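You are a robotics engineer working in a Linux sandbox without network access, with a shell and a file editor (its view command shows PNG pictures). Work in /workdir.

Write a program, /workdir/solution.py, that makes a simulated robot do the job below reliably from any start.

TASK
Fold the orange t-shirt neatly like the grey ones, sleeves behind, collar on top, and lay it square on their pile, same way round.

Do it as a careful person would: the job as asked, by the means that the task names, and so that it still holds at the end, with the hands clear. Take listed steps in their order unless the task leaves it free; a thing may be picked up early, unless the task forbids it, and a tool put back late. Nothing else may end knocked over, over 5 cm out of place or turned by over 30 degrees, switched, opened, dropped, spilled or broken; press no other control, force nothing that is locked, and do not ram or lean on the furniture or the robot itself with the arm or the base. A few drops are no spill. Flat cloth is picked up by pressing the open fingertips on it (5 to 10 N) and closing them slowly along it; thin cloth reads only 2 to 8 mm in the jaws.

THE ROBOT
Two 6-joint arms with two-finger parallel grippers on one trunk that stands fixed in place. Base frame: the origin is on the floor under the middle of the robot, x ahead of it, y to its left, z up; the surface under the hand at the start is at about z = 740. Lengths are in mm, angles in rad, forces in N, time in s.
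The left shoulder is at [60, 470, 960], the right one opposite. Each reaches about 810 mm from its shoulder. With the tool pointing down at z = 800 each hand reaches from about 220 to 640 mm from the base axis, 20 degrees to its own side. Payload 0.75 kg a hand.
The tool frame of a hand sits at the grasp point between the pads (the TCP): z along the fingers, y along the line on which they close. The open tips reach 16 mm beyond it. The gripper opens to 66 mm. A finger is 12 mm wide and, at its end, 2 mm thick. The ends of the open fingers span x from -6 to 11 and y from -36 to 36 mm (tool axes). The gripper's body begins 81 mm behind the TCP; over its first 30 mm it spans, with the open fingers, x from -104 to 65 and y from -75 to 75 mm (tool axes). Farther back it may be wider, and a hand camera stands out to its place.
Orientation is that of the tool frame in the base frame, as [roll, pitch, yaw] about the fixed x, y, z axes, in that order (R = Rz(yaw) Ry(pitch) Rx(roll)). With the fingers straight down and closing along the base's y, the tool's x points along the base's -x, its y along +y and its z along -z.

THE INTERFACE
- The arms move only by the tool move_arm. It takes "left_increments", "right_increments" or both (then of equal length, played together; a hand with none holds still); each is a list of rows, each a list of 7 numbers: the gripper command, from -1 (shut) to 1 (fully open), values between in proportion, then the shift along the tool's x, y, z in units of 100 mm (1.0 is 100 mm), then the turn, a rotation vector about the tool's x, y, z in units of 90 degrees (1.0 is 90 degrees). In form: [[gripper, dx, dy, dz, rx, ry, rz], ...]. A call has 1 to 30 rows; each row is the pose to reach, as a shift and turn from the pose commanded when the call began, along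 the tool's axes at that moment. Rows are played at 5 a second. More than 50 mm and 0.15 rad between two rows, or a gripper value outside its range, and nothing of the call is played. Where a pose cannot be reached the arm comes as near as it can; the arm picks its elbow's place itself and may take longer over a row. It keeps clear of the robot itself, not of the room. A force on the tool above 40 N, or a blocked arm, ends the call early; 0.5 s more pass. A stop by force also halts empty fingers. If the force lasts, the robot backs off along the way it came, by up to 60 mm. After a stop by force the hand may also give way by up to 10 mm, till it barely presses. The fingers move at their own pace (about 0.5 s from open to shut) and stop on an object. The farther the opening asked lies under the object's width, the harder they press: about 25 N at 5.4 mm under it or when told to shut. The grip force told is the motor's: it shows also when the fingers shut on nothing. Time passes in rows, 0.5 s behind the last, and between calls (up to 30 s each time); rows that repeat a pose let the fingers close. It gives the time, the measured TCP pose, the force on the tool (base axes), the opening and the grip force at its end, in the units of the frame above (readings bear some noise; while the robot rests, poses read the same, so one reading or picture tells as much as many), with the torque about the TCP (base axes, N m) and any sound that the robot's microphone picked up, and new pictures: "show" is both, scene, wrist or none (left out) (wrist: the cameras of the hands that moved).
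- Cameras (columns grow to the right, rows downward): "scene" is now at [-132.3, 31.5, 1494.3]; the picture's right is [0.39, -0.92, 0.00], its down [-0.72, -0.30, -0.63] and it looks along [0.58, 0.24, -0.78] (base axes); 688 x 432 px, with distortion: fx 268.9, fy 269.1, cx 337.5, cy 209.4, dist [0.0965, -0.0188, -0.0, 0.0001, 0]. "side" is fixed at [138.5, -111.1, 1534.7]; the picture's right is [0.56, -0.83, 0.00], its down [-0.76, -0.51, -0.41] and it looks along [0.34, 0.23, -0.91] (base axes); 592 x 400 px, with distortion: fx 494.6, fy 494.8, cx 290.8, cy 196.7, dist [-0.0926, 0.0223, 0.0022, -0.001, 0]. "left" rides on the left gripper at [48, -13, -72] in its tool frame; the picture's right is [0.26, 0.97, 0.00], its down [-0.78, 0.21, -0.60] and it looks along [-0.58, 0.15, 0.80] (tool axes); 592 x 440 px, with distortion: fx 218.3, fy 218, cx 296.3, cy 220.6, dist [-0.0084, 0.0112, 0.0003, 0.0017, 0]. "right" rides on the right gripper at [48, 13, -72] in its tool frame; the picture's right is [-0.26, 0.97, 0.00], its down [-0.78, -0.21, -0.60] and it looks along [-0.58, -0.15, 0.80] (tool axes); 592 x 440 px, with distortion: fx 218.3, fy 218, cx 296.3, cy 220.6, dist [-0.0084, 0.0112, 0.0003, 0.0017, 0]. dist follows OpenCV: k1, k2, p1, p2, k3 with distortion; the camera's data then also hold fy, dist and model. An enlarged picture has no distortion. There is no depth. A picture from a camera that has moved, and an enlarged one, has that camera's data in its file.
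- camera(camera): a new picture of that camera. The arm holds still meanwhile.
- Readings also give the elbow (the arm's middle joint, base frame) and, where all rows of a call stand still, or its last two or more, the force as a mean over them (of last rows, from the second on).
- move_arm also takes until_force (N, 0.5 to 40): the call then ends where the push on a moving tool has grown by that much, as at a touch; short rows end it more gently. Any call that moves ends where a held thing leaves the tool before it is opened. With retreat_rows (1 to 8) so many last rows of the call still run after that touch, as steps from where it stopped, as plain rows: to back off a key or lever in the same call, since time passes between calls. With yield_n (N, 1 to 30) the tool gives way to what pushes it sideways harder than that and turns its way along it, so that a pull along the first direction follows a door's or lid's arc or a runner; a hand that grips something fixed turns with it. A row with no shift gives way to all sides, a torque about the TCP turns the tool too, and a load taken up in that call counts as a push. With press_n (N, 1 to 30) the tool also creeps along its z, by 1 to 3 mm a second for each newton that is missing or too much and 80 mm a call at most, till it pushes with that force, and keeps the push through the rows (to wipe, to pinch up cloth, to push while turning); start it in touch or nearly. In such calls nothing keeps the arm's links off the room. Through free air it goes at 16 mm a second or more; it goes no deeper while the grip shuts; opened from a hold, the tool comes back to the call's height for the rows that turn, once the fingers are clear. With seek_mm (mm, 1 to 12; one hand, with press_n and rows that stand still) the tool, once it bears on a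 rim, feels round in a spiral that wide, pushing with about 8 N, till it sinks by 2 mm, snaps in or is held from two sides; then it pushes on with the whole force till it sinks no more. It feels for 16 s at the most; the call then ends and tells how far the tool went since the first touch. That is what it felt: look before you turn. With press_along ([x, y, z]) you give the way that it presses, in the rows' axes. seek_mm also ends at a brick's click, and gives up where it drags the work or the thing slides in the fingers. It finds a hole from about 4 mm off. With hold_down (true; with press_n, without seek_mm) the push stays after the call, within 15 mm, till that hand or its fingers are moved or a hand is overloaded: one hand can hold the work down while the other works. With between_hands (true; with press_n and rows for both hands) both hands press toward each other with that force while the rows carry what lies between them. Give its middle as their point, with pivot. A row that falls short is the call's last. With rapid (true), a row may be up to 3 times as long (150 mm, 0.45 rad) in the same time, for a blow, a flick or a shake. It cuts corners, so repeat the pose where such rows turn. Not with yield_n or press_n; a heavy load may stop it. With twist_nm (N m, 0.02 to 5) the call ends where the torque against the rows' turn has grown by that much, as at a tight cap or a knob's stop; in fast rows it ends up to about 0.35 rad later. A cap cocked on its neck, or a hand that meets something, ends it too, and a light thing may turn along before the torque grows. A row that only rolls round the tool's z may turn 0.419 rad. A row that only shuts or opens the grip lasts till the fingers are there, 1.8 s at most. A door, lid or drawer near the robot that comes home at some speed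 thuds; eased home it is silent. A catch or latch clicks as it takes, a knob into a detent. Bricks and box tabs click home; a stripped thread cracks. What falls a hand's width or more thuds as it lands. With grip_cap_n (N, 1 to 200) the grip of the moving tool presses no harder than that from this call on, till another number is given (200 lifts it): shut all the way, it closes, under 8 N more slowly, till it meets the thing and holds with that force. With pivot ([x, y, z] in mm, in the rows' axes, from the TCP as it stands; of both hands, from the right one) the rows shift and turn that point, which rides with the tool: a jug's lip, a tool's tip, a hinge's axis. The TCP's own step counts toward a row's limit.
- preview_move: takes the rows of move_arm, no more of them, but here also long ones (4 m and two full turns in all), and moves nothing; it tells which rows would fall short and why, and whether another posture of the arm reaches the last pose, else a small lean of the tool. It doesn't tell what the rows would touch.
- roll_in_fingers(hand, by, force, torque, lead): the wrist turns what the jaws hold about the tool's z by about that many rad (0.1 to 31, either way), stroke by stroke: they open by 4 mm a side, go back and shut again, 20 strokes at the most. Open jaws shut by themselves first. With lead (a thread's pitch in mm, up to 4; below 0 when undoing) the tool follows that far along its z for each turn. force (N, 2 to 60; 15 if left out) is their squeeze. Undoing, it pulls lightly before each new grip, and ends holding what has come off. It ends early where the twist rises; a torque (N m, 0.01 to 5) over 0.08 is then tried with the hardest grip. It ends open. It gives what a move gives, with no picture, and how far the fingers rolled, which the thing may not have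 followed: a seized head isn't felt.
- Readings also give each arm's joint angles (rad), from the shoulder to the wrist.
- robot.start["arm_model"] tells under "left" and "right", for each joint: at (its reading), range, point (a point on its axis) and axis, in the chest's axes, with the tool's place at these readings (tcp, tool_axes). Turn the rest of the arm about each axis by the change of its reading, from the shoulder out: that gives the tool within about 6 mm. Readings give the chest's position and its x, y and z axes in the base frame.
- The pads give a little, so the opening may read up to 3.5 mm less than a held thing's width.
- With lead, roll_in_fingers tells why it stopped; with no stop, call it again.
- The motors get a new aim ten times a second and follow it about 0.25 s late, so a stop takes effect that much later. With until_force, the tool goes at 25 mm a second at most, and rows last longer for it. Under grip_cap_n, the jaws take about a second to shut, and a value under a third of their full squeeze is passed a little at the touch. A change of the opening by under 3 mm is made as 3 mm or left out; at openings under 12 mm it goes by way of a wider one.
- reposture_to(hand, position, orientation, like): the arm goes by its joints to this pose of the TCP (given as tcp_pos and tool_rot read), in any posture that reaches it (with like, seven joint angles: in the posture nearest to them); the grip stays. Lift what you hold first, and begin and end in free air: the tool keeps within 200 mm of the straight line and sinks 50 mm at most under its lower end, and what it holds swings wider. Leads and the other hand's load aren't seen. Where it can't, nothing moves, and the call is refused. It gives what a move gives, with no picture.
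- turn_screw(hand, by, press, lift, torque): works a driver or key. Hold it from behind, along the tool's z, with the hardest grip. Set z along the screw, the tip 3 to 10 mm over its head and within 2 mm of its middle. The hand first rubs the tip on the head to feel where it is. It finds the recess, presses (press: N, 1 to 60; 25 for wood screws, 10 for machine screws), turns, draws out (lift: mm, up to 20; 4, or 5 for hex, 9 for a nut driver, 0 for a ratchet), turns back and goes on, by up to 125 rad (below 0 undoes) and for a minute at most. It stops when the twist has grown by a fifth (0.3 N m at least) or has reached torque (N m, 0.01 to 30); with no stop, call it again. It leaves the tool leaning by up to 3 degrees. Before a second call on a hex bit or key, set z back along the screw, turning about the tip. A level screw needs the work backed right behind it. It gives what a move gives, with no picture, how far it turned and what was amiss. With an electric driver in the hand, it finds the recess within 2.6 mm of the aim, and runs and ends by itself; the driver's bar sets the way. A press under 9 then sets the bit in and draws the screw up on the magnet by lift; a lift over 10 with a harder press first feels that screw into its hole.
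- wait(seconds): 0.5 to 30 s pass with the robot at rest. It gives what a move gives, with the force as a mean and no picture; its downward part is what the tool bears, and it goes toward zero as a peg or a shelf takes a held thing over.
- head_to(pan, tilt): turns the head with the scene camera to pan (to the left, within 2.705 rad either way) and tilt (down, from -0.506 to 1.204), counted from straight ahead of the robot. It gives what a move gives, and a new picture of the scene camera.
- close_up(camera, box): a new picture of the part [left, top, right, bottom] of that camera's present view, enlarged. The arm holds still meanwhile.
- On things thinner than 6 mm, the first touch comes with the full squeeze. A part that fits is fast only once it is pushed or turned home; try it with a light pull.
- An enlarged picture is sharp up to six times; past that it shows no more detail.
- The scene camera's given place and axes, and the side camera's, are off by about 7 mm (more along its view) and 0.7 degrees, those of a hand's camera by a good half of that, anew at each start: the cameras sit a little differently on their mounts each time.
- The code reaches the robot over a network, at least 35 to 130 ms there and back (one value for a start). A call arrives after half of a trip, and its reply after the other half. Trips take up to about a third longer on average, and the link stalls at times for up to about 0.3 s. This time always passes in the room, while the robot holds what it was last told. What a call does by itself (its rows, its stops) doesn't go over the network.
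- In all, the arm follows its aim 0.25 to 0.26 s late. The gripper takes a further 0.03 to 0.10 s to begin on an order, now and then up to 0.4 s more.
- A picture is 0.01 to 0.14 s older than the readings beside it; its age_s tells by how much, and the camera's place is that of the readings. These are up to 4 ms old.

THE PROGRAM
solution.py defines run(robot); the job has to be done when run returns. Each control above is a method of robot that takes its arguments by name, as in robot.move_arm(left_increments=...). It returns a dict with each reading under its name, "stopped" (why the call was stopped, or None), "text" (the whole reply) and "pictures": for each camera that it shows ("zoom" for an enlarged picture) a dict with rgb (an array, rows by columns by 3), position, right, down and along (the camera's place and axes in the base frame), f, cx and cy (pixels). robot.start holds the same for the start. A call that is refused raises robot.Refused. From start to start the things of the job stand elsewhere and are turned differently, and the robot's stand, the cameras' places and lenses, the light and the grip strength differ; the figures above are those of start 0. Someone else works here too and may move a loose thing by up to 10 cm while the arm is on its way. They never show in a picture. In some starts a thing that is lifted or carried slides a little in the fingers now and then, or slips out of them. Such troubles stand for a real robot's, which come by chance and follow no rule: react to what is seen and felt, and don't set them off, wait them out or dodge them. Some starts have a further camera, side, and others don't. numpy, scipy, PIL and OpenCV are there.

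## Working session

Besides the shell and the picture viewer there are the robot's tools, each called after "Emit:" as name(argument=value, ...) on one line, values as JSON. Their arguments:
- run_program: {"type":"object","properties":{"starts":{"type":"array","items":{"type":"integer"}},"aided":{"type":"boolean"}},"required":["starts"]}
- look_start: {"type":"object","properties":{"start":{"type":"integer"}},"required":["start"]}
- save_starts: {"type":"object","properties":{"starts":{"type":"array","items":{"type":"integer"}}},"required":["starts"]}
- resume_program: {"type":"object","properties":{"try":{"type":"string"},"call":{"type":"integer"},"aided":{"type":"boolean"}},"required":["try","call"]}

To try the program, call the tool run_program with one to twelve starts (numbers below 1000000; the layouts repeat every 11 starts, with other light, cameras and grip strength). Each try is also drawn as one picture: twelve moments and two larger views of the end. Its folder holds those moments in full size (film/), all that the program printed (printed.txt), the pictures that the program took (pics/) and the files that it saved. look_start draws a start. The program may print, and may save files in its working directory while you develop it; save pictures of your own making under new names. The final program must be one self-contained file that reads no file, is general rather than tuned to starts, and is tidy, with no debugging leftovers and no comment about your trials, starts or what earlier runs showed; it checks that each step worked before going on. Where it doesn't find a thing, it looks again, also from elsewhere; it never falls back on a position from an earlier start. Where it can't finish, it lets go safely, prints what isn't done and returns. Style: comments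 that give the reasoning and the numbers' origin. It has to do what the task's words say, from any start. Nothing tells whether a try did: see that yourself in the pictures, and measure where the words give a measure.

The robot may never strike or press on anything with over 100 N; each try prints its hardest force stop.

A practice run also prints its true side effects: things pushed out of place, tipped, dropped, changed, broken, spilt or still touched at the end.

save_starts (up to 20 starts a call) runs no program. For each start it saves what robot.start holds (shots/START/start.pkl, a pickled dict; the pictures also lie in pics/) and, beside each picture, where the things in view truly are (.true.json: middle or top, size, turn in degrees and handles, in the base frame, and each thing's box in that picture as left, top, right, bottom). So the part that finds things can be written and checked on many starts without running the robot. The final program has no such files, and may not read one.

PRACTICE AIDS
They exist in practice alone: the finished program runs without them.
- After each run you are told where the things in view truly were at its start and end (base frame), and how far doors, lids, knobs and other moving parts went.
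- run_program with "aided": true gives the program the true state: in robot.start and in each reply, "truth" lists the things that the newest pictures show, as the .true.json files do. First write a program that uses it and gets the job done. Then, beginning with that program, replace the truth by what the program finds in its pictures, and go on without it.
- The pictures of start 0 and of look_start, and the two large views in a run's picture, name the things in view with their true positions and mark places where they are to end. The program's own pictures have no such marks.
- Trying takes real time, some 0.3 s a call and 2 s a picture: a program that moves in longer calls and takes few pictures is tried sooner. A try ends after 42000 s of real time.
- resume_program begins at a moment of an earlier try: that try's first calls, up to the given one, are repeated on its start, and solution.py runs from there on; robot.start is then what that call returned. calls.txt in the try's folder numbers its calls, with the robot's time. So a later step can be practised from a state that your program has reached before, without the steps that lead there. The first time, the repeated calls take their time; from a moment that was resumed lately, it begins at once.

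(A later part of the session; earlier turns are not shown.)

```bash
cd /workdir && ls && wc -l v3.py && sed -n 1,420p v3.py
```

```text
exp.py
fake.py
fake3.py
lib0.py
m1.py
m2.py
m3.py
m4.py
pics
runs
shots
solution.py
start0
t1.py
t2.py
t3.py
t4.py
t5.py
tmp
util.py
v2.py
v3.py
695 v3.py
from collections import namedtuple

import cv2
import numpy as np
from scipy.spatial import cKDTree
from scipy.spatial.transform import Rotation as Rot

np.set_printoptions(precision=1, suppress=True, linewidth=200)  #DBG
_log = open('log.txt', 'w')  #DBG
V = {}  #DBG
def note(*a):  #DBG
    _log.write(' '.join(str(x) for x in a) + '\n'); _log.flush()  #DBG

SIDE = {'left': 1, 'right': -1}
SHOULDER = {'left': np.array([60., 470, 960]), 'right': np.array([60., -470, 960])}
TABLE = 741.
TIP = np.array([2.5, 0, 16.])
DOWN = Rot.from_euler('xyz', [np.pi, 0, np.pi])
PILE_LENGTH, PILE_WIDTH, PILE_HEIGHT = 229., 189., 42.
HALF_PATTERN = [(0, 166.5), (259, 166.5), (245, 203), (337, 260), (346, 253), (409, 138),
                (438, 66), (451, 54), (438, 30), (433, 0)]
LENGTH = 451.


class GiveUp(Exception):
    pass


def unit(heading):
    return np.array([np.cos(np.radians(heading)), np.sin(np.radians(heading)), 0.])


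def up(z):
    return np.array([0., 0., z])


def flat(v):
    return np.array([v[0], v[1], 0.])


class Frame:
    def __init__(self, origin, heading):
        self.origin, self.heading = np.array([origin[0], origin[1], TABLE]), heading
        self.u, self.v = unit(heading), unit(heading + 90)

    def __call__(self, u, v, z=0.):
        return self.origin + self.u * u + self.v * v + up(z)

    def local(self, points):
        d = np.asarray(points)[..., :2] - self.origin[:2]
        return np.stack([d @ self.u[:2], d @ self.v[:2]], -1)

    def __repr__(s): return f'F({s.origin[0]:.0f},{s.origin[1]:.0f},{s.heading:.1f})'  #DBG


def spin(degrees):
    return Rot.from_euler('z', degrees, degrees=True)


def tilted(turn, degrees, toward):
    return Rot.from_rotvec(unit(toward - 90) * np.radians(degrees)) * turn


def pointing(yaw, tilt=0., toward=0.):
    return tilted(spin(yaw) * DOWN, tilt, toward)


def blend(a, b, share):
    return Rot.from_rotvec((b * a.inv()).as_rotvec() * np.clip(share, 0, 1)) * a


def bearing(hand, point):
    d = np.asarray(point)[:2] - SHOULDER[hand][:2]
    return np.degrees(np.arctan2(d[1], d[0]))


def in_reach(hand, points, turn, toward=None, limit=592):
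    points = np.atleast_2d(points)
    toward = bearing(hand, points[-1]) if toward is None else toward
    for degrees in range(62):
        leaning = tilted(turn, degrees, toward)
        if np.linalg.norm(points - leaning.apply([0, 0, 216.]) - SHOULDER[hand], axis=1).max() <= limit:
            break
    if degrees > 50: note('STEEP', hand, degrees, points[-1])  #DBG
    return leaning


def lowest(turn, opening):
    return max(-turn.apply([x, y, 0])[2] for x in (-8.5, 8.5) for y in (-opening / 2, opening / 2))


# ---------------------------------------------------------------- seeing
AREA = (60, 900, -520, 740)


def project(pic, points):
    d = np.asarray(points, float) - np.asarray(pic['position'])
    depth = np.maximum(d @ np.asarray(pic['along']), 1e-3)
    x, y = (np.clip(d @ np.asarray(pic[axis]) / depth, -2, 2) for axis in ('right', 'down'))
    if pic.get('dist') is not None:
        k1, k2, p1, p2, k3 = pic['dist']
        r2 = x * x + y * y
        k = 1 + k1 * r2 + k2 * r2 ** 2 + k3 * r2 ** 3
        x, y = (x * k + 2 * p1 * x * y + p2 * (r2 + 2 * x * x),
                y * k + p1 * (r2 + 2 * y * y) + 2 * p2 * x * y)
    return np.stack([pic['f'] * x + pic['cx'], pic.get('fy', pic['f']) * y + pic['cy']], -1)


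def top_view(pic, height, area=AREA):
    x, y = np.meshgrid(np.arange(*area[:2]), np.arange(*area[2:]), indexing='ij')
    at = project(pic, np.stack([x, y, np.full(x.shape, TABLE + height)], -1)).astype(np.float32)
    view = cv2.remap(np.asarray(pic['rgb'], np.float32), at[..., 0], at[..., 1], cv2.INTER_LINEAR)
    return cv2.GaussianBlur(view, (0, 0), 1.0)


def square(n):
    return np.ones((n, n), np.uint8)


def is_orange(view):
    red, green = view[..., 0], view[..., 1]
    return cv2.morphologyEx(((red - green > 0.31 * red) & (red > 35)).astype(np.uint8), cv2.MORPH_OPEN, square(3))


def is_grey(view):
    warmth = (view[..., 0] - view[..., 2]) / np.maximum(view[..., 0], 10)
    table = warmth[340:740, 300:700]
    return warmth < 0.55 * np.percentile(table[table > 0.2], 20) if (table > 0.2).any() else warmth < 0.2


def pattern_points():
    corners = np.array(HALF_PATTERN + [(u, -v) for u, v in HALF_PATTERN[-2::-1]], float)
    points, normals = [], []
    for a, b in zip(corners, np.roll(corners, -1, 0)):
        length = np.linalg.norm(b - a)
        n = int(length)
        points.append(a + (b - a) * (np.arange(n)[:, None] + 0.5) / n)
        normals.append(np.tile([(b - a)[1] / length, -(b - a)[0] / length], (n, 1)))
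    return np.vstack(points), np.vstack(normals)


PATTERN, NORMALS = pattern_points()
PATTERN_TREE = cKDTree(PATTERN)


def fit_pattern(outline, frame, side=0, with_scale=False):
    scale = 1.
    for step in range(50):
        at = frame.local(outline) / scale
        at = at[at[:, 1] * side > -60]
        gap, nearest = PATTERN_TREE.query(at)
        n = NORMALS[nearest]
        weight = 1 / (1 + (gap / max(3, 40 * 0.85 ** step)) ** 2)
        columns = [n[:, 0], n[:, 1], at[:, 0] * n[:, 1] - at[:, 1] * n[:, 0]]
        if with_scale and step > 15:
            columns.append((at * n).sum(1))
        change = np.linalg.lstsq(np.stack(columns, 1) * weight[:, None],
                                 ((at - PATTERN[nearest]) * n).sum(1) * weight, rcond=None)[0]
        frame = Frame(frame(*change[:2]), frame.heading + np.degrees(change[2]))
        scale *= 1 + change[3:].sum()
    return frame, scale, (gap < 6).mean()


Box = namedtuple('Box', 'frame length width')


def fit_box(outline, heading):
    angle = cv2.minAreaRect(outline.astype(np.float32))[2]
    frame = Frame(outline.mean(0), heading + (angle - heading + 45) % 90 - 45)
    for _ in range(3):
        at = frame.local(outline)
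        at -= (at.min(0) + at.max(0)) / 2
        inner = at[abs(at[:, 0]) < 0.75 * at[:, 0].max()]
        slope = np.mean([np.polyfit(*inner[inner[:, 1] * s > 0].T, 1)[0] for s in (1, -1)])
        frame = Frame(frame.origin, frame.heading + np.degrees(slope))
    at = frame.local(outline)
    low, high = np.percentile(at, [1.5, 98.5], axis=0)
    middle = (low + high) / 2
    inner = at[abs(at[:, 0] - middle[0]) < 0.4 * (high - low)[0], 1]
    right, left = np.median(inner[inner < middle[1]]), np.median(inner[inner > middle[1]])
    return Box(Frame(frame(middle[0], (left + right) / 2), frame.heading), (high - low)[0], left - right)


def fit_pile(pic):
    grey = is_grey(top_view(pic, 20)).astype(np.float32) * 2 - 1
    length, width, rim = int(PILE_LENGTH), int(PILE_WIDTH), 30
    template = np.full((length + rim, width + rim), -3., np.float32)
    template[:length, rim:] = 1
    score = cv2.matchTemplate(grey, template, cv2.TM_CCORR) / np.abs(template).sum()
    i, j = np.unravel_index(np.argmax(score), score.shape)
    far, right = i + length, j + rim
    if score[i, j] < 0.72 or far + 35 > grey.shape[0] or right < 35:
        return None
    ys, xs = np.arange(right + 25, right + 165), np.arange(far - 170, far - 45)
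    far_edge = far - 55 + is_grey(top_view(pic, 36))[far - 55:far + 35, ys].sum(0)
    right_edge = right + 40 - is_grey(top_view(pic, 6))[xs, right - 35:right + 40].sum(1)
    corner = np.array(AREA[::2])
    frame = Frame(corner + [far_edge.mean(), ys.mean()], -np.degrees(np.polyfit(ys, far_edge, 1)[0]))
    across = frame.local(corner + [xs.mean(), right_edge.mean()])[1]
    return Frame(frame(13 - PILE_LENGTH / 2, across + 79), frame.heading)


class Eyes:
    def __init__(self, robot):
        self.robot = robot
        self.shift = np.zeros(3)
        self.whole = robot.head_to(pan=0.2, tilt=0.95)['pictures']['scene']

    def picture(self):
        at = project(self.whole, [(x, y, TABLE) for x in (170, 800) for y in (-380, 620)])
        low = np.maximum(at.min(0), 0)
        high = np.minimum(at.max(0), self.whole['rgb'].shape[1::-1])
        r = self.robot.close_up(camera='scene', box=[int(a) for a in (*low, *high)])
        for t in r.get('truth', []): note('TRUTH', t['name'][:11], {k: v for k, v in t.items() if k in ('centre', 'corners', 'top_z', 'yaw', 'neck')})  #DBG
        return r['pictures']['zoom']

    def corrected(self, pic):
        return dict(pic, position=np.array(pic['position']) + self.shift)

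    def find(self, pic, height):
        self.raw, self.height = pic, height
        self.pic = self.corrected(pic)
        self.view = top_view(self.pic, height)
        orange = is_orange(self.view)
        contours = cv2.findContours(orange, cv2.RETR_EXTERNAL, cv2.CHAIN_APPROX_NONE)[0]
        if not contours:
            raise GiveUp('the orange shirt is not to be seen')
        contour = max(contours, key=cv2.contourArea)
        self.mask = cv2.drawContours(np.zeros_like(orange), [contour], -1, 1, -1)
        self.outline = contour[:, 0, ::-1] + np.array(AREA[::2], float)
        return self.outline

    def has_moved(self):
        view = top_view(self.corrected(self.picture()), self.height)
        was_bare = ~is_grey(self.view) & (is_orange(self.view) == 0)
        bare = ~is_grey(view) & (is_orange(view) == 0) & (view[..., 0] > 0.5 * np.median(self.view[was_bare][:, 0]))
        was_covered = cv2.erode((~was_bare & (self.view[..., 0] > 30)).astype(np.uint8), square(13)) > 0
        was_bare = cv2.erode(was_bare.astype(np.uint8), square(13)) > 0
        changed = (bare & was_covered) | ((is_orange(view) > 0) & was_bare)
        n = cv2.morphologyEx(changed.astype(np.uint8), cv2.MORPH_OPEN, square(5)).sum()
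        note('   changed', n)  #DBG
        return n > 600

    def offset(self, hand, point, height, guess, radius):
        pic = self.robot.camera(camera=hand)['pictures'][hand]
        search = radius // 2
        x, y = np.round(point[:2] + guess[:2]).astype(int)
        view = top_view(pic, height, (x - radius, x + radius, y - radius, y + radius))
        red, green, blue = view.transpose(2, 0, 1)
        hue = (green - blue) / np.maximum(red - blue, 8)
        usable = (red > 0.42 * np.percentile(red, 92)) & (red - blue > 0.15 * red)
        usable = cv2.erode(usable.astype(np.uint8), square(3)) > 0
        if usable.sum() < 1500:
            return guess
        low, high = np.percentile(hue[usable], [6, 94])
        if high - low < 0.15:
            return guess
        seen = np.where(hue < low + 0.45 * min(high - low, 0.36), 1, -1).astype(np.float32) * usable
        i, j = np.round(point[:2]).astype(int) - AREA[::2]
        n = radius + search
        expected = np.pad(self.mask, n)[i:i + 2 * n, j:j + 2 * n].astype(np.float32) * 2 - 1
        score = cv2.matchTemplate(expected, seen, cv2.TM_CCORR)
        steps = np.arange(-search, search + 1)
        a, b = np.unravel_index(np.argmax(score - 6 * np.hypot(steps[:, None], steps)), score.shape)
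        d = np.array([x - i - AREA[0] - steps[a], y - j - AREA[2] - steps[b], 0.])
        note('   offset', hand, d, round(0.5 + 0.5 * score[a, b] / usable.sum(), 3), usable.sum())  #DBG
        return d if score[a, b] > 0.7 * usable.sum() else guess


# ---------------------------------------------------------------- moving
Way = namedtuple('Way', 'point turn opening rows', defaults=(None, None, None, 1))
PARKED = {'left': Way(np.array([330., 540, 1000]), DOWN, 66), 'right': Way(np.array([330., -440, 1000]), DOWN, 66)}


class Arms:
    def __init__(self, robot):
        self.robot, self.last = robot, robot.start
        self.aim = {hand: Way(*self.measured(hand), 66) for hand in SIDE}

    def measured(self, hand):
        turn = Rot.from_euler('xyz', self.last[hand + '_tool_rot'])
        return np.array(self.last[hand + '_tcp_pos'], float) + turn.apply(TIP), turn

    def push(self, hand):
        return (self.last.get(hand + '_mean force') or self.last[hand + '_wrist_force'])[2]

    def holds(self, hand):
        return self.last[hand + '_width'] > 0.4

    def move(self, ways, step=45, tag=''):
        rows = {hand: [self.aim[hand]] for hand in ways}
        for stage in zip(*ways.values()):
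            legs, count = {}, max(way.rows for way in stage)
            for hand, way in zip(ways, stage):
                a = rows[hand][-1]
                b = Way(*(old if new is None else new for old, new in zip(a, way)))
                b = b._replace(turn=in_reach(hand, b.point, b.turn, limit=597))
                legs[hand] = a, b
                travel = np.linalg.norm(b.point - a.point)
                count = max(count, int(np.ceil(travel / step)), int(np.ceil((b.turn * a.turn.inv()).magnitude() / 0.14)))
            for hand, (a, b) in legs.items():
                rows[hand] += [Way(a.point + (b.point - a.point) * share, blend(a.turn, b.turn, share),
                                   a.opening + (b.opening - a.opening) * share)
                               for share in np.arange(1, count + 1) / count]
        for first in range(1, len(rows[hand]), 30):
            ok = self.play({hand: rows[hand][first:first + 30] for hand in rows}, tag)
            if not ok:
                return False
        return True

    def play(self, rows, tag=''):
        increments = {}
        for hand, poses in rows.items():
            start = self.aim[hand]
            back, tcp = start.turn.inv(), start.point - start.turn.apply(TIP)
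            increments[hand + '_increments'] = [
                [float(np.clip(pose.opening / 33 - 1, -1, 1)),
                 *(back.apply(pose.point - pose.turn.apply(TIP) - tcp) / 100).tolist(),
                 *((back * pose.turn).as_rotvec() / (np.pi / 2)).tolist()] for pose in poses]
            self.aim[hand] = poses[-1]
        self.last = self.robot.move_arm(**increments)
        L = self.last  #DBG
        for h in rows: p, R = self.measured(h); note(f"{tag:8s} t={L['t']:.1f} {h[0]} p={p} e={p-self.aim[h].point} tilt={np.degrees(np.arccos(-R.apply([0,0,1])[2])):.0f} F={np.array(L.get(h+'_mean force') or L[h+'_wrist_force'])} w={L[h+'_width']} ff={L[h+'_finger_force']}")  #DBG
        cut_short = bool(self.last['stopped']) or any(
            np.linalg.norm(self.measured(hand)[0] - self.aim[hand].point) > 40 for hand in rows)
        if cut_short:
            note('CUT', L['stopped'], [l for l in L['text'].split('\n') if not l.startswith(('left_', 'right_', 'chest'))][:6])  #DBG
            for hand in rows:
                self.aim[hand] = Way(*self.measured(hand), self.aim[hand].opening)
        return not cut_short

    def at(self, hand):
        return self.aim[hand].point

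    def rise(self, hands):
        self.move({hand: [Way(self.at(hand) + up(35), rows=2),
                          Way(self.at(hand) + up(100) - 40 * unit(bearing(hand, self.at(hand))))] for hand in hands}, tag='rise')

    def park(self):
        away = {hand: [way] for hand, way in PARKED.items() if np.linalg.norm(self.at(hand) - way.point) > 30}
        if away:
            self.move(away, tag='park')

    def trim(self, hands, force, rounds=4):
        for _ in range(rounds):
            deeper = {hand: np.clip((force - self.push(hand)) / 1.4, -4, 5)
                      for hand in hands if abs(force - self.push(hand)) > 2.5}
            if not deeper:
                return
            self.move({hand: [Way(self.at(hand) - up(d)), Way(rows=2)] for hand, d in deeper.items()}, tag='trim')

    def press(self, points, force):
        self.move({hand: [Way(point + up(7)), Way(point, rows=2), Way(rows=2)] for hand, point in points.items()}, tag='press')
        self.trim(points, force)

    def release(self, sweeps, opening=22, lift=1):
        ways = {}
        for hand, sweep in sweeps.items():
            point, back = self.at(hand) + up(lift), self.aim[hand].turn.apply([0, 0, -1.])
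            ways[hand] = [Way(point, None, opening, 2), Way(point + sweep, rows=2),
                          Way(point + sweep + up(35) + 20 * back, rows=2), Way(point + sweep + up(90) + 70 * back)]
        self.move(ways, tag='release')


# ---------------------------------------------------------------- the job
Spot = namedtuple('Spot', 'point turn opening')
Grip = namedtuple('Grip', 'edge out turn depth')


class Job:
    def __init__(self, robot):
        self.arms, self.eyes = Arms(robot), Eyes(robot)

    def look(self, height=3):
        self.arms.park()
        return self.eyes.find(self.eyes.picture(), height)

    def debug(self, cams=()):  #DBG
        self.eyes.picture()  #DBG
        for c in cams:  #DBG
            try: self.eyes.robot.camera(camera=c)  #DBG
            except self.eyes.robot.Refused: pass  #DBG

    def land(self, spots, force, thick=0, base=0, radius=60, exact=True, check=True):
        arms, eyes = self.arms, self.eyes
        drop = {hand: lowest(spot.turn, spot.opening) for hand, spot in spots.items()}
        top = base + thick
        arms.move({hand: [Way(spot.point + up(top + 80), spot.turn, spot.opening),
                          Way(spot.point + up(top + 18 + drop[hand]), rows=3)] for hand, spot in spots.items()}, tag='above')
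        if check and eyes.has_moved():
            arms.rise(spots)
            return None
        offsets = {hand: np.zeros(3) for hand in spots}
        level = {}
        for hand, spot in spots.items():
            if radius:
                offsets[hand] = eyes.offset(hand, spot.point, base + 2 + thick / 3, offsets[hand], radius)
            lag = arms.at(hand) - arms.measured(hand)[0]
            level[hand] = arms.at(hand) + 0.6 * lag + offsets[hand] * exact - up(4)
        arms.move({hand: [Way(point)] for hand, point in level.items()}, tag='level')
        arms.press({hand: point - up(18 + 0.7 * thick) for hand, point in level.items()}, force)

        def miss(hand):
            tips = arms.measured(hand)[0]
            offsets[hand] = eyes.offset(hand, spots[hand].point, tips[2] - TABLE - drop[hand] + 3, offsets[hand], radius)
            note('   miss', hand, flat(spots[hand].point + offsets[hand] - tips))  #DBG
            return flat(spots[hand].point + offsets[hand] - tips)

        misses = {hand: miss(hand) for hand in spots if radius}
        again = {hand: arms.at(hand) + m for hand, m in misses.items() if exact and np.linalg.norm(m) > 7}
        if again:
            arms.move({hand: [Way(arms.at(hand) + up(45 + thick), rows=2), Way(), Way(point + up(45 + thick)), Way(point + up(20))]
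                       for hand, point in again.items()}, tag='hop')
            arms.press(again, force)
            for hand in again:
                miss(hand)
        return offsets

    def pinch(self, grips, thick=0):
        arms, held = self.arms, {}
```

```bash
cd /workdir && sed -n 420,1000p v3.py
```

```text
        arms, held = self.arms, {}
        for attempt in range(3):
            todo = {hand: grip._replace(depth=grip.depth + 6 * attempt) for hand, grip in grips.items() if hand not in held}
            spots = {}
            for hand, grip in todo.items():
                opening = min(66, grip.depth + 14 + thick / 2)
                spots[hand] = Spot(grip.edge + grip.out * (opening / 2 - grip.depth), grip.turn, opening)
            offsets = self.land(spots, V['fP'], thick, check=attempt == 0)
            if offsets is None:
                return None
            ways, found = {}, {}
            for hand, grip in todo.items():
                inner = arms.measured(hand)[0] - grip.out * spots[hand].opening / 2 - offsets[hand]
                found[hand] = flat(inner) + up(TABLE), offsets[hand]
                point, shift = arms.at(hand), -grip.out * (spots[hand].opening / 2 + V['sh'])
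                ways[hand] = [Way(point + 0.8 * shift, None, 13, 4), Way(point + shift, None, 0), Way(point + shift + up(3), rows=3),
                              Way(point + shift + up(26 + thick / 2), rows=3), Way()]
            arms.move(ways, tag='pinch')
            held.update({hand: found[hand] for hand in todo if arms.holds(hand)})
            empty = [hand for hand in todo if hand not in held]
            if not empty:
                return held
            note('MISSED', empty)  #DBG
            arms.release({hand: np.zeros(3) for hand in empty}, lift=10)
        if held:
            arms.release({hand: grips[hand].out * 12 for hand in held})
        return None

    def find_shirt(self):
        outline = self.look()
        guess = Frame((outline[:, 0].max() - LENGTH, (outline[:, 1].min() + outline[:, 1].max()) / 2), 0)
        shirt, scale, fit = fit_pattern(outline, guess, with_scale=True)
        eyes = self.eyes
        eyes.shift = eyes.shift + (np.array(eyes.pic['position']) - shirt(230 * scale, 0)) * (1 / scale - 1)
        shirt, _, fit = fit_pattern(eyes.find(eyes.raw, 3), shirt)
        note('shirt', shirt, scale, fit)  #DBG
        return shirt

    def slide(self, shirt, goal):
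        arms = self.arms
        spots = {}
        for hand, side in SIDE.items():
            start, end = shirt(V['uS'], side * V['vS']), goal(V['uS'], side * V['vS'])
            spots[hand] = Spot(start, in_reach(hand, [end, start], pointing(bearing(hand, start)), limit=580), 50)
        offsets = self.land(spots, 6, radius=100, exact=False)
        if offsets is None:
            return False
        common = np.mean(list(offsets.values()), 0)
        self.eyes.shift = self.eyes.shift + common
        note('scene shift', common, offsets)  #DBG
        ways = {}
        for hand in SIDE:
            at = shirt.local(arms.measured(hand)[0] - offsets[hand])
            travel = goal(*at) - shirt(*at) - common
            travel *= 1 + 4 / max(4, np.linalg.norm(travel))
            ways[hand] = [Way(arms.at(hand) + travel, spin(goal.heading - shirt.heading) * arms.aim[hand].turn)]
        arms.move(ways, step=12, tag='slide')
        arms.rise(SIDE)
        return True

    def corner(self, near, out):
        outline = self.eyes.outline
        close = outline[np.linalg.norm(outline - near[:2], axis=1) < 45]
        if not len(close):
            return near
        return near + out * (np.max((close - near[:2]) @ out[:2]) + 2)

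    def fold_side(self, shirt, goal, side):
        arms = self.arms
        cuff, hem = ('left', 'right')[::side]
        corners = {hem: (0, side * 166.5), cuff: (342, side * 257)}
        yaw = {hem: side * 50, cuff: -side * 19}
        grips = {}
        for hand in SIDE:
            heading = shirt.heading + yaw[hand]
            out = unit(heading + side * 90)
            edge = self.corner(shirt(*corners[hand]), out)
            note('   corner', hand, edge - shirt(*corners[hand]))  #DBG
            turn = tilted(pointing(heading), V['tP'], heading - side * 90)
            grips[hand] = Grip(edge, out, in_reach(hand, [edge, edge - 45 * out], turn, heading, 582), V['dA'] if hand == hem else V['dB'])
        held = self.pinch(grips)
        if held is None:
            return False
        drag, arc = {}, {}
        for hand, (point, offset) in held.items():
            u, v = shirt.local(point)
            is_hem = hand == hem
            v_end = 2 * V['E'] + 6 - side * v - (6 if is_hem else 0)
            z_end, sweep = (V['zA'], V['swA']) if is_hem else (V['zB'], V['swB'])
            toward = side * 80 if is_hem else None
            start = goal(u, v, 18) + offset
            first = in_reach(hand, start, pointing(yaw[hand]), toward)
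            last = in_reach(hand, goal(u, side * (v_end - sweep), z_end) + offset,
                            pointing(yaw[hand], V['tA'] * is_hem, side * 80), toward)
            drag[hand], arc[hand] = [Way(start, first)], []
            radius = (side * v - v_end) / 2
            for k in range(1, 13):
                angle = np.pi * k / 12
                point = goal(u, v - side * radius * (1 - np.cos(angle)), 18 + (z_end - 18) * k / 12 + 0.8 * radius * np.sin(angle))
                arc[hand].append(Way(point + offset, blend(first, last, k / 10)))
        arms.move(drag, step=18, tag='drag')
        arms.move(arc, step=35, tag='arc')
        arms.release({hem: unit(-side * 90) * V['swA'], cuff: unit(-side * 90) * V['swB']})
        return True

    def turn_strip(self, strip, goal, side):
        arms = self.arms
        arm = dict(zip(('left', 'right')[::side], (V['aC'], -V['aH'])))
        angle = side * 180 - strip.frame.heading

        def pose(hand, share, spread=0):
            late = np.clip(2.5 * share - 1.5, 0, 1) if side < 0 else np.clip(2.5 * share, 0, 1)
            middle = strip.frame.origin + (goal.origin - strip.frame.origin) * [share, late, 0]
            point = Frame(middle, strip.frame.heading + angle * share)(arm[hand] + np.sign(arm[hand]) * spread, 0)
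            heading = bearing(hand, middle)
            turn = pointing(bearing(hand, strip.frame.origin) + angle * (share - 0.5), 15, heading)
            return point, in_reach(hand, point - up(8), turn, limit=586)

        spots = {hand: Spot(*pose(hand, 0), 0) for hand in SIDE}
        if self.land(spots, V['fR'], thick=12, radius=0) is None:
            return False
        for first in range(0, 24, 4):
            ways = {}
            for hand in SIDE:
                point, turn = pose(hand, first / 24, V['spR'] * min(1, first / 4))
                keep = arms.at(hand) - point - up(lowest(turn, 0))
                poses = [pose(hand, k / 24, V['spR'] * min(1, k / 4)) for k in range(first + 1, first + 5)]
                ways[hand] = [Way(p + keep + up(lowest(t, 0)), t) for p, t in poses] + [Way(rows=2)]
            arms.move(ways, step=22, tag='turn')
            if first < 20:
                arms.trim(SIDE, V['fR'], rounds=2)
            if first == 8: self.debug()  #DBG
        arms.rise(SIDE)
        return True

    def fold_over(self, strip, goal):
        arms = self.arms
        at = strip.frame.local(self.eyes.outline)
        grips, across = {}, {}
        for hand, side in SIDE.items():
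            across[hand] = side * max(60, strip.width / 2 - V['inS'])
            end = at[abs(at[:, 1] - across[hand]) < 7, 0].min() if V['own'] else 14 - strip.length / 2
            edge = strip.frame(end, across[hand])
            note('   shoulder', hand, end + strip.length / 2)  #DBG
            yaw = strip.frame.heading - side * 90
            turn = tilted(pointing(yaw, 22, yaw), V['tS'], strip.frame.heading)
            grips[hand] = Grip(edge, -strip.frame.u, in_reach(hand, edge, turn, yaw, 582), V['dS'])
        held = self.pinch(grips, thick=8)
        if held is None:
            return False
        grasp = np.mean([strip.frame.local(point)[0] for point, _ in held.values()]) + strip.length / 2
        free = LENGTH - grasp
        hem, end = V['hem'], PILE_LENGTH - grasp + V['ovF']
        back = goal.local([V['xb'], goal.origin[1]])[0]
        height = lift_for(hem - back, free)
        note('   grasp', grasp, 'back', back, 'height', height)  #DBG
        lift, lay = {}, {}
        for hand, (point, offset) in held.items():
            side = SIDE[hand]
            u0, v0 = goal.local(point)
            v = strip.frame.local(point)[1] + side * V['spS']
            yaw = goal.heading - side * 90
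            level = pointing(yaw, 22, yaw)
            lift[hand] = [Way(goal(u0 - 10, v0, 60) + offset), Way(goal((u0 + back) / 2, (v0 + v) / 2, 0.6 * height) + offset, level),
                          Way(goal(back, v, height) + offset), Way(rows=2)]
            top = free - hem + 5
            lay[hand] = [Way(goal(-15, v, top) + offset)]
            for share in np.linspace(0.2, 1, 5):
                z = V['zF'] + (top - V['zF']) * (1 - share) + V['bulge'] * np.sin(np.pi * share)
                lay[hand].append(Way(goal(-15 + (end + 15) * share, v, z) + offset, tilted(level, V['tF'] * share, goal.heading + 180)))
        arms.move(lift, step=25, tag='lift')
        self.debug(['left', 'side'])  #DBG
        arms.move(lay, step=25, tag='lay')
        self.debug(['left', 'side'])  #DBG
        arms.release({hand: goal.u * V['swF'] for hand in SIDE}, opening=V['opF'])
        return True

    def shove(self, packet, goal, base=0):
        arms = self.arms
        start, end = packet.frame.origin, goal.origin
        angle = goal.heading - packet.frame.heading
        turn = in_reach('left', [end, start], pointing(packet.frame.heading + V['ySh']), limit=585)
        if self.land({'left': Spot(start, turn, 66)}, V['fT'], thick=22, base=base, radius=0) is None:
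            return False
        travel = (end - start) * (1 + 4 / max(4, np.linalg.norm(end - start)))
        arms.move({'left': [Way(arms.at('left') + travel, spin(angle) * arms.aim['left'].turn, rows=3)]}, step=12, tag='shove')
        arms.rise(['left'])
        return True

    def draw_onto(self, packet, pile):
        arms = self.arms
        frame = packet.frame
        turn = pointing(frame.heading, V['tX'], frame.heading - 90)
        held = self.pinch({'left': Grip(frame(V['uX'], packet.width / 2), frame.v, turn, V['dX'])}, thick=18)
        if held is None:
            return False
        point, offset = held['left']
        u, v = frame.local(point)
        note('   pinched at', u, packet.width / 2 - v)  #DBG
        start, end = point + offset, pile(u, v + V['ovX']) + offset
        edge = pile(u, -PILE_WIDTH / 2) + offset
        high = PILE_HEIGHT + V['hX']
        turn = pointing(pile.heading, V['tE'], pile.heading - 90)
        arms.move({'left': [Way(start + 15 * pile.v + up(high * 0.7), turn), Way(edge - 40 * pile.v + up(high)), Way(edge + 30 * pile.v + up(high))]}, step=20, tag='X1')
        self.debug(['side'])  #DBG
        arms.move({'left': [Way(edge + 90 * pile.v + up(PILE_HEIGHT + V['hX2'])), Way(end + up(PILE_HEIGHT + V['zX'])), Way()]}, step=15, tag='X2')
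        self.debug(['side'])  #DBG
        arms.release({'left': pile.v * V['swX']}, opening=V['opX'])
        return True


def lift_for(reach, free, friction=0.5):
    for height in range(100, 340, 2):
        lying = 100.
        for _ in range(20):
            sag = friction * lying
            lying = max(10., (lying + free - np.sqrt(height ** 2 + 2 * sag * height)) / 2)
        if sag * np.arccosh(1 + height / sag) + lying <= reach:
            break
    return height


DEF = dict(ys=10, E=88, dA=37, dB=36, zA=18, zB=22, swA=12, swB=22, tA=30, tP=0, fP=8, sh=3, uS=362, vS=128,
           aC=130, aH=130, fR=10, spR=3,
           inS=22, own=0, tS=0, dS=38, hem=204, ovF=6, xb=250, spS=2, zF=28, bulge=10, tF=20, swF=20, opF=26, direct=1,
           fT=6, ySh=0, tX=10, uX=0, dX=38, ovX=8, hX=60, hX2=30, zX=16, tE=20, swX=15, opX=32)
VARS = {284.1: dict(), 291.2: dict(direct=0, tF=0, aC=165, aH=165, hX=75, tP=4),
        292.5: dict(tF=35, bulge=30, fR=7, tE=40, tA=10), 276.4: dict(direct=0, tF=35, swF=30, aC=165, tE=0, tP=4, sh=-2),
        293.1: dict(tF=0, swF=30, bulge=0, hX=45, hX2=20, tA=45), 282.5: dict(direct=0, inS=14, dS=32, tS=6, fR=14, dX=45, hX2=50, fP=10),
        258.0: dict(inS=14, tS=6, aC=165, aH=150, dX=30, tE=40, hX=75, tP=4, tA=45), 311.3: dict(direct=0, bulge=30, zF=40, spR=8, tE=-15),
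        345.6: dict(spS=6, dS=44, swF=10, hX2=55, tP=4, tA=10), 273.0: dict(direct=0, zF=20, opF=40, opX=50, swB=30, fP=10),
        277.0: dict(tF=35, opF=40, swF=5, aC=165, swX=28, sh=-2), 268.9: dict(direct=0, tF=0, opF=16, swF=28, opX=20, swX=25, tP=4)}


def run(robot):
    V.update(DEF); V.update(VARS.get(robot.start['pictures']['scene']['f'], {})); note(VARS.get(robot.start['pictures']['scene']['f']))
    job = Job(robot)
    for _ in range(3):
        shirt = job.find_shirt()
        goal = Frame((280, shirt.origin[1]), 0)
        if job.slide(shirt, goal): break
    shirt = goal
    last = 1 if shirt.origin[1] > V['ys'] else -1
    for side in (-last, last):
        for _ in range(3):
            shirt, _, fit = fit_pattern(job.look(), shirt, side=side * (side == last)); note('shirt', shirt, fit)
            goal = Frame((280, side * max(45, side * shirt.origin[1] + 10)), 0)
            if job.fold_side(shirt, goal, side):
                shirt = goal
                break
        else: return
    for _ in range(3):
        strip = fit_box(job.look(6), 0); pile = fit_pile(job.eyes.pic); note('strip', strip, 'pile', pile)
        last = 1 if strip.frame.origin[1] > 0 else -1
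        y = min(130, pile.origin[1] - PILE_WIDTH - 95) if last < 0 else -30
        if job.turn_strip(strip, Frame((492, y), 180), last): break
    for _ in range(3):
        strip = fit_box(job.look(6), 0); pile = fit_pile(job.eyes.pic); note('strip', strip, 'pile', pile)
        beside = pile(-PILE_LENGTH / 2, y - pile.origin[1])
        goal = Frame(beside if V['direct'] else (295, y), pile.heading); note('fold goal', goal)
        if job.fold_over(strip, goal): break
    else: return
    for _ in range(3):
        packet = fit_box(job.look(12), 0); pile = fit_pile(job.eyes.pic); note('packet', packet, 'pile', pile)
        u, v = pile.local(packet.frame.origin)
        if abs(u) < 20 and -v < PILE_WIDTH + 130 and abs(packet.frame.heading - pile.heading) < 8: break
        job.shove(packet, Frame(pile(0, -PILE_WIDTH - 85), pile.heading))
    for _ in range(2):
        if job.draw_onto(packet, pile): break
        packet = fit_box(job.look(12), 0); pile = fit_pile(job.eyes.pic); note('packet', packet, 'pile', pile)
    else: return
    packet = fit_box(job.look(PILE_HEIGHT + 12), 0); note('placed', packet, pile.local(packet.frame.origin))
    job.debug(['side'])
    if np.linalg.norm(pile.local(packet.frame.origin)) > 8 or abs(packet.frame.heading - pile.heading) > 4:
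        job.shove(packet, pile, base=PILE_HEIGHT)
        packet = fit_box(job.look(PILE_HEIGHT + 12), 0); note('placed', packet, pile.local(packet.frame.origin))
```

```bash
cd /workdir && ls runs | tail -15 && cat util.py && cat fake3.py && cat m3.py && cat m4.py
```

```text
008_start65
008_start76
008_start9
009_start0
009_start1
009_start10
009_start2
009_start21
009_start32
009_start4
009_start43
009_start54
009_start65
009_start76
009_start9
import pickle, json, numpy as np, cv2
from PIL import Image
def load(i): return pickle.load(open(f'/workdir/shots/{i}/start.pkl','rb'))
def truth(i): return json.load(open(f'/workdir/shots/{i}/pics/000_scene.true.json'))['things']
def mont(ims,cols,fn,w=None):
    if w: ims=[cv2.resize(a,(w,int(a.shape[0]*w/a.shape[1])),interpolation=cv2.INTER_AREA if w<a.shape[1] else cv2.INTER_CUBIC) for a in ims]
    H=max(a.shape[0] for a in ims); W=max(a.shape[1] for a in ims)
    rows=(len(ims)+cols-1)//cols
    o=np.zeros((H*rows,W*cols,3),np.uint8)
    for k,a in enumerate(ims):
        o[k//cols*H:k//cols*H+a.shape[0],k%cols*W:k%cols*W+a.shape[1]]=a
    Image.fromarray(o).save(fn)
def project(p,P):
    P=np.asarray(P,float); d=P-np.asarray(p['position'])
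    z=d@np.asarray(p['along']); x=d@np.asarray(p['right'])/z; y=d@np.asarray(p['down'])/z
    if p.get('dist') is not None:
        k1,k2,p1,p2,k3=p['dist']; r2=x*x+y*y; k=1+k1*r2+k2*r2*r2+k3*r2**3
        x,y=x*k+2*p1*x*y+p2*(r2+2*x*x), y*k+p1*(r2+2*y*y)+2*p2*x*y
    return np.stack([p['f']*x+p['cx'],p.get('fy',p['f'])*y+p['cy']],-1),z
def topdown(p,z=742,x0=100,x1=800,y0=-400,y1=650,s=1.0,grid=True):
    xs=np.arange(x1,x0,-1/s); ys=np.arange(y1,y0,-1/s)
    X,Y=np.meshgrid(xs,ys,indexing='ij')
    uv,d=project(p,np.stack([X,Y,np.full_like(X,z)],-1))
    uv[d<=0]=-10
    o=cv2.remap(p['rgb'],uv[...,0].astype(np.float32),uv[...,1].astype(np.float32),cv2.INTER_CUBIC)
    if grid:
        for x in range(int(np.ceil(x0/100))*100,int(x1),100):
            r=int((x1-x)*s); o[min(r,o.shape[0]-1),::4]=(0,255,255); cv2.putText(o,str(x),(2,r-2),0,0.4,(0,0,255),1)
        for y in range(int(np.ceil(y0/100))*100,int(y1),100):
            c=int((y1-y)*s); o[::4,min(c,o.shape[1]-1)]=(0,255,255); cv2.putText(o,str(y),(c+2,12),0,0.4,(0,0,255),1)
    return o
def loadpic(fn):
    p=json.load(open(fn[:-4]+'.json')); p['rgb']=np.array(Image.open(fn).convert('RGB')); return p
import glob
def pics(run,cam): return sorted(glob.glob(f'/workdir/runs/{run}/pics/*_{cam}.png'))
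def lab(a,t):
    a=np.ascontiguousarray(a); cv2.putText(a,t,(4,a.shape[0]-6),0,0.6,(255,255,255),3); cv2.putText(a,t,(4,a.shape[0]-6),0,0.6,(0,0,160),1); return a
"""dry run of the motion code: ideal arms, canned vision"""
import sys,os,importlib,numpy as np
os.chdir('/workdir/tmp'); sys.path.insert(0,'/workdir')
from fake import Fake
from util import truth,loadpic,pics
M=importlib.import_module(sys.argv[1])
zoom=loadpic(pics('008_start10','zoom')[0])
Fake.close_up=lambda s,**k: dict(s.st,pictures={'zoom':zoom},truth=[])
for i in map(int,sys.argv[2].split(',')):
    T=truth(i); pile=M.Frame(T[1]['centre'],T[1]['yaw']+90); y=min(130,pile.origin[1]-284); F=M.Frame; B=M.Box
    boxes=iter([B(F((503,-45),1),448,180),B(F((490,y),-3),448,180),B(F((410,y),2),230,190),B(F(pile(3,-270),2),230,190),B(F(pile(13,10),6),230,190),B(F(pile(3,0),2),230,190)]+[B(F(pile(3,0),2),230,190)]*5)
    M.fit_box=lambda *a:next(boxes); M.fit_pile=lambda p:pile
    M.Eyes.offset=lambda s,h,p,z,g,r:g; M.Eyes.has_moved=lambda s:False; M.Job.corner=lambda s,n,o:n
    hem=np.mean(T[0]['own_corners'][:2],0)
    n=[0]
    def fp(C,f,side=0,with_scale=False):
        n[0]+=1
        return (F(hem,3) if n[0]<=2 else f),1,1
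    M.fit_pattern=fp
    out=[]; M.note=lambda *a:out.append(' '.join(map(str,a)))
    r=Fake(i); M.run(r); print(i,round(r.st['t']),[o for o in out if 'STEEP' in o or 'CUT' in o or 'grasp' in o])
    if len(sys.argv)>3: print('\n'.join(o[:100] for o in out))
"""zoom that precedes a log line, for all starts: m3.py RUN pattern k box z cols"""
import sys,re
from util import *
def zooms(d):
    L=sorted(glob.glob(d+'/pics/*_zoom.png')); i=-1; out=[]
    for l in open(d+'/log.txt'):
        if l.startswith('TRUTH orange') or l.startswith('ZOOM'): i+=1
        elif i>=0 and not l.startswith('TRUTH'): out.append((l,L[min(i,len(L)-1)]))
    return out
if __name__=='__main__':
    run,pat,k=sys.argv[1],sys.argv[2],int(sys.argv[3]); box=[int(a) for a in sys.argv[4].split(',')]; z=float(sys.argv[5]); cols=int(sys.argv[6])
    ims=[]
    for d in sorted(glob.glob(f'runs/{run}_start*'),key=lambda d:int(d.split('start')[1])):
        F=[f for l,f in zooms(d) if re.match(pat,l)]
        try: p=loadpic(F[k])
        except IndexError: continue
        s=1560/cols/(box[3]-box[2])
        ims.append(lab(topdown(p,z=z,x0=box[0],x1=box[1],y0=box[2],y1=box[3],s=s,grid=False),d.split('start')[1]))
    mont(ims,cols,sys.argv[7] if len(sys.argv)>7 else 'tmp/a.png')
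"""per start: the zooms before several log lines. m4.py RUN starts pat:k,pat:k.. box z perrow"""
import sys,re
from util import *
from m3 import zooms
run=sys.argv[1]; box=[int(a) for a in sys.argv[4].split(',')]; z=float(sys.argv[5]); cols=int(sys.argv[6]); ims=[]
s=1560/cols/(box[3]-box[2])
for r in sys.argv[2].split(','):
    d=f'runs/{run}_start{r}'; Zs=zooms(d)
    for q in sys.argv[3].split(','):
        pat,k=q.split(':'); F=[f for l,f in Zs if re.match(pat,l)]
        try: a=topdown(loadpic(F[int(k)]),z=z,x0=box[0],x1=box[1],y0=box[2],y1=box[3],s=s,grid=False)
        except IndexError: a=np.zeros((int((box[1]-box[0])*s),int((box[3]-box[2])*s),3),np.uint8)
        ims.append(lab(a,r+' '+pat))
mont(ims,cols,sys.argv[7] if len(sys.argv)>7 else 'tmp/a.png')
```

View /workdir/runs/009_start10/film.png

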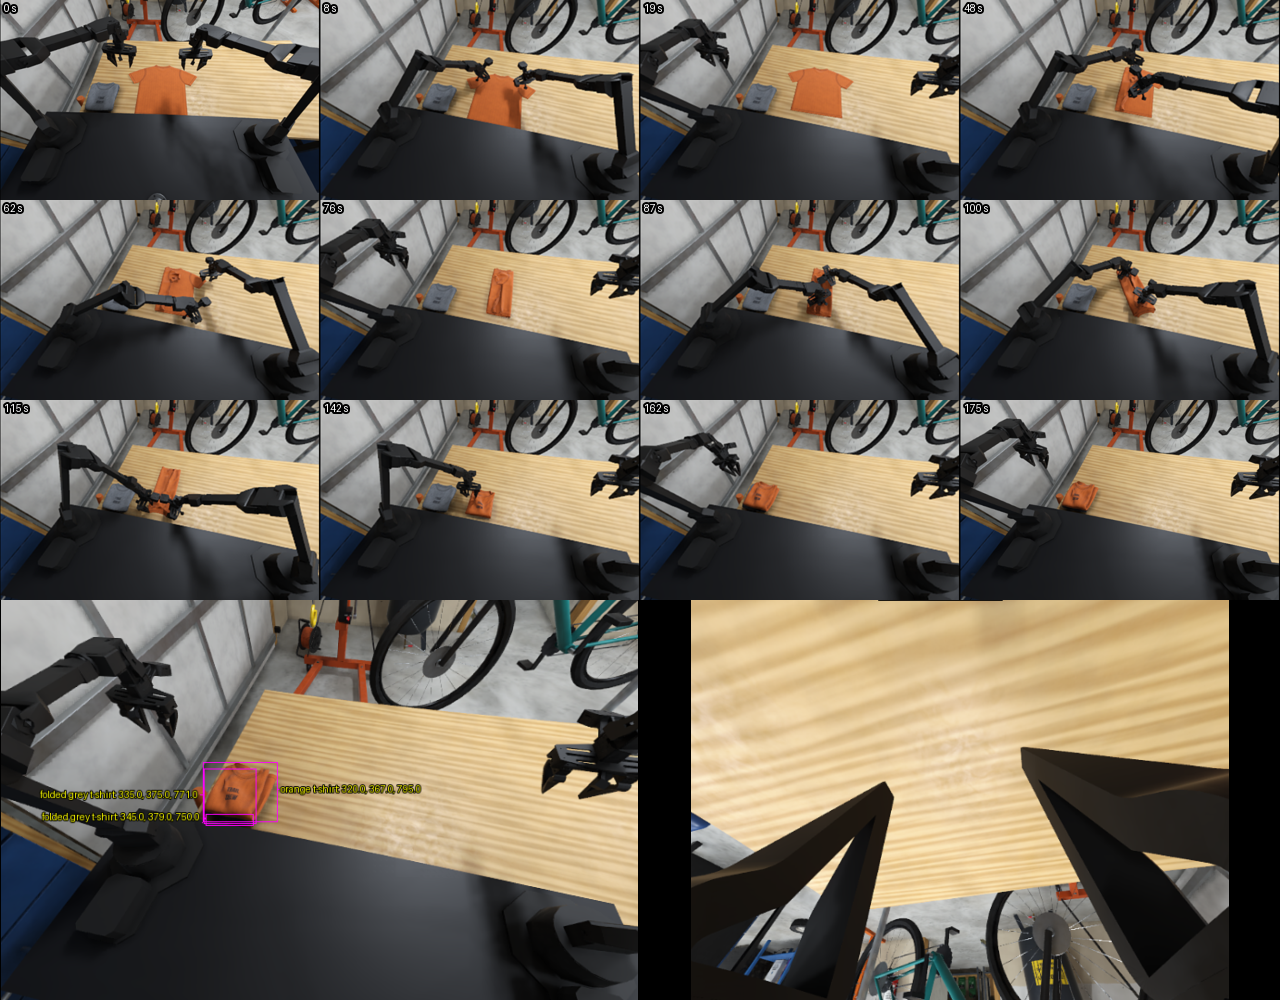

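```bash
cd /workdir && python3 m3.py 009 packet 0 200,620,-60,340 752 4 tmp/a.png && python3 m3.py 009 placed 0 180,560,180,620 790 4 tmp/b.png; grep -h "strip\|packet\|placed\|fold goal" runs/009_start10/log.txt
```

```text
strip Box(frame=F(495,-39,-0.1), length=np.float64(438.1860419912187), width=np.float64(164.04730520642704)) pile F(330,366,0.7)
strip Box(frame=F(482,73,-3.5), length=np.float64(450.904611970018), width=np.float64(162.0998515000665)) pile F(330,366,0.7)
fold goal F(218,81,0.7)
packet Box(frame=F(351,85,-0.6), length=np.float64(221.39566759255186), width=np.float64(163.2028018802274)) pile F(330,366,0.7)
placed Box(frame=F(331,344,-4.9), length=np.float64(215.3076927207115), width=np.float64(187.66707533208745)) [  1.3 -21.9]
placed Box(frame=F(330,354,-3.2), length=np.float64(215.2460240044967), width=np.float64(190.48785643713848)) [  0.6 -12. ]
```

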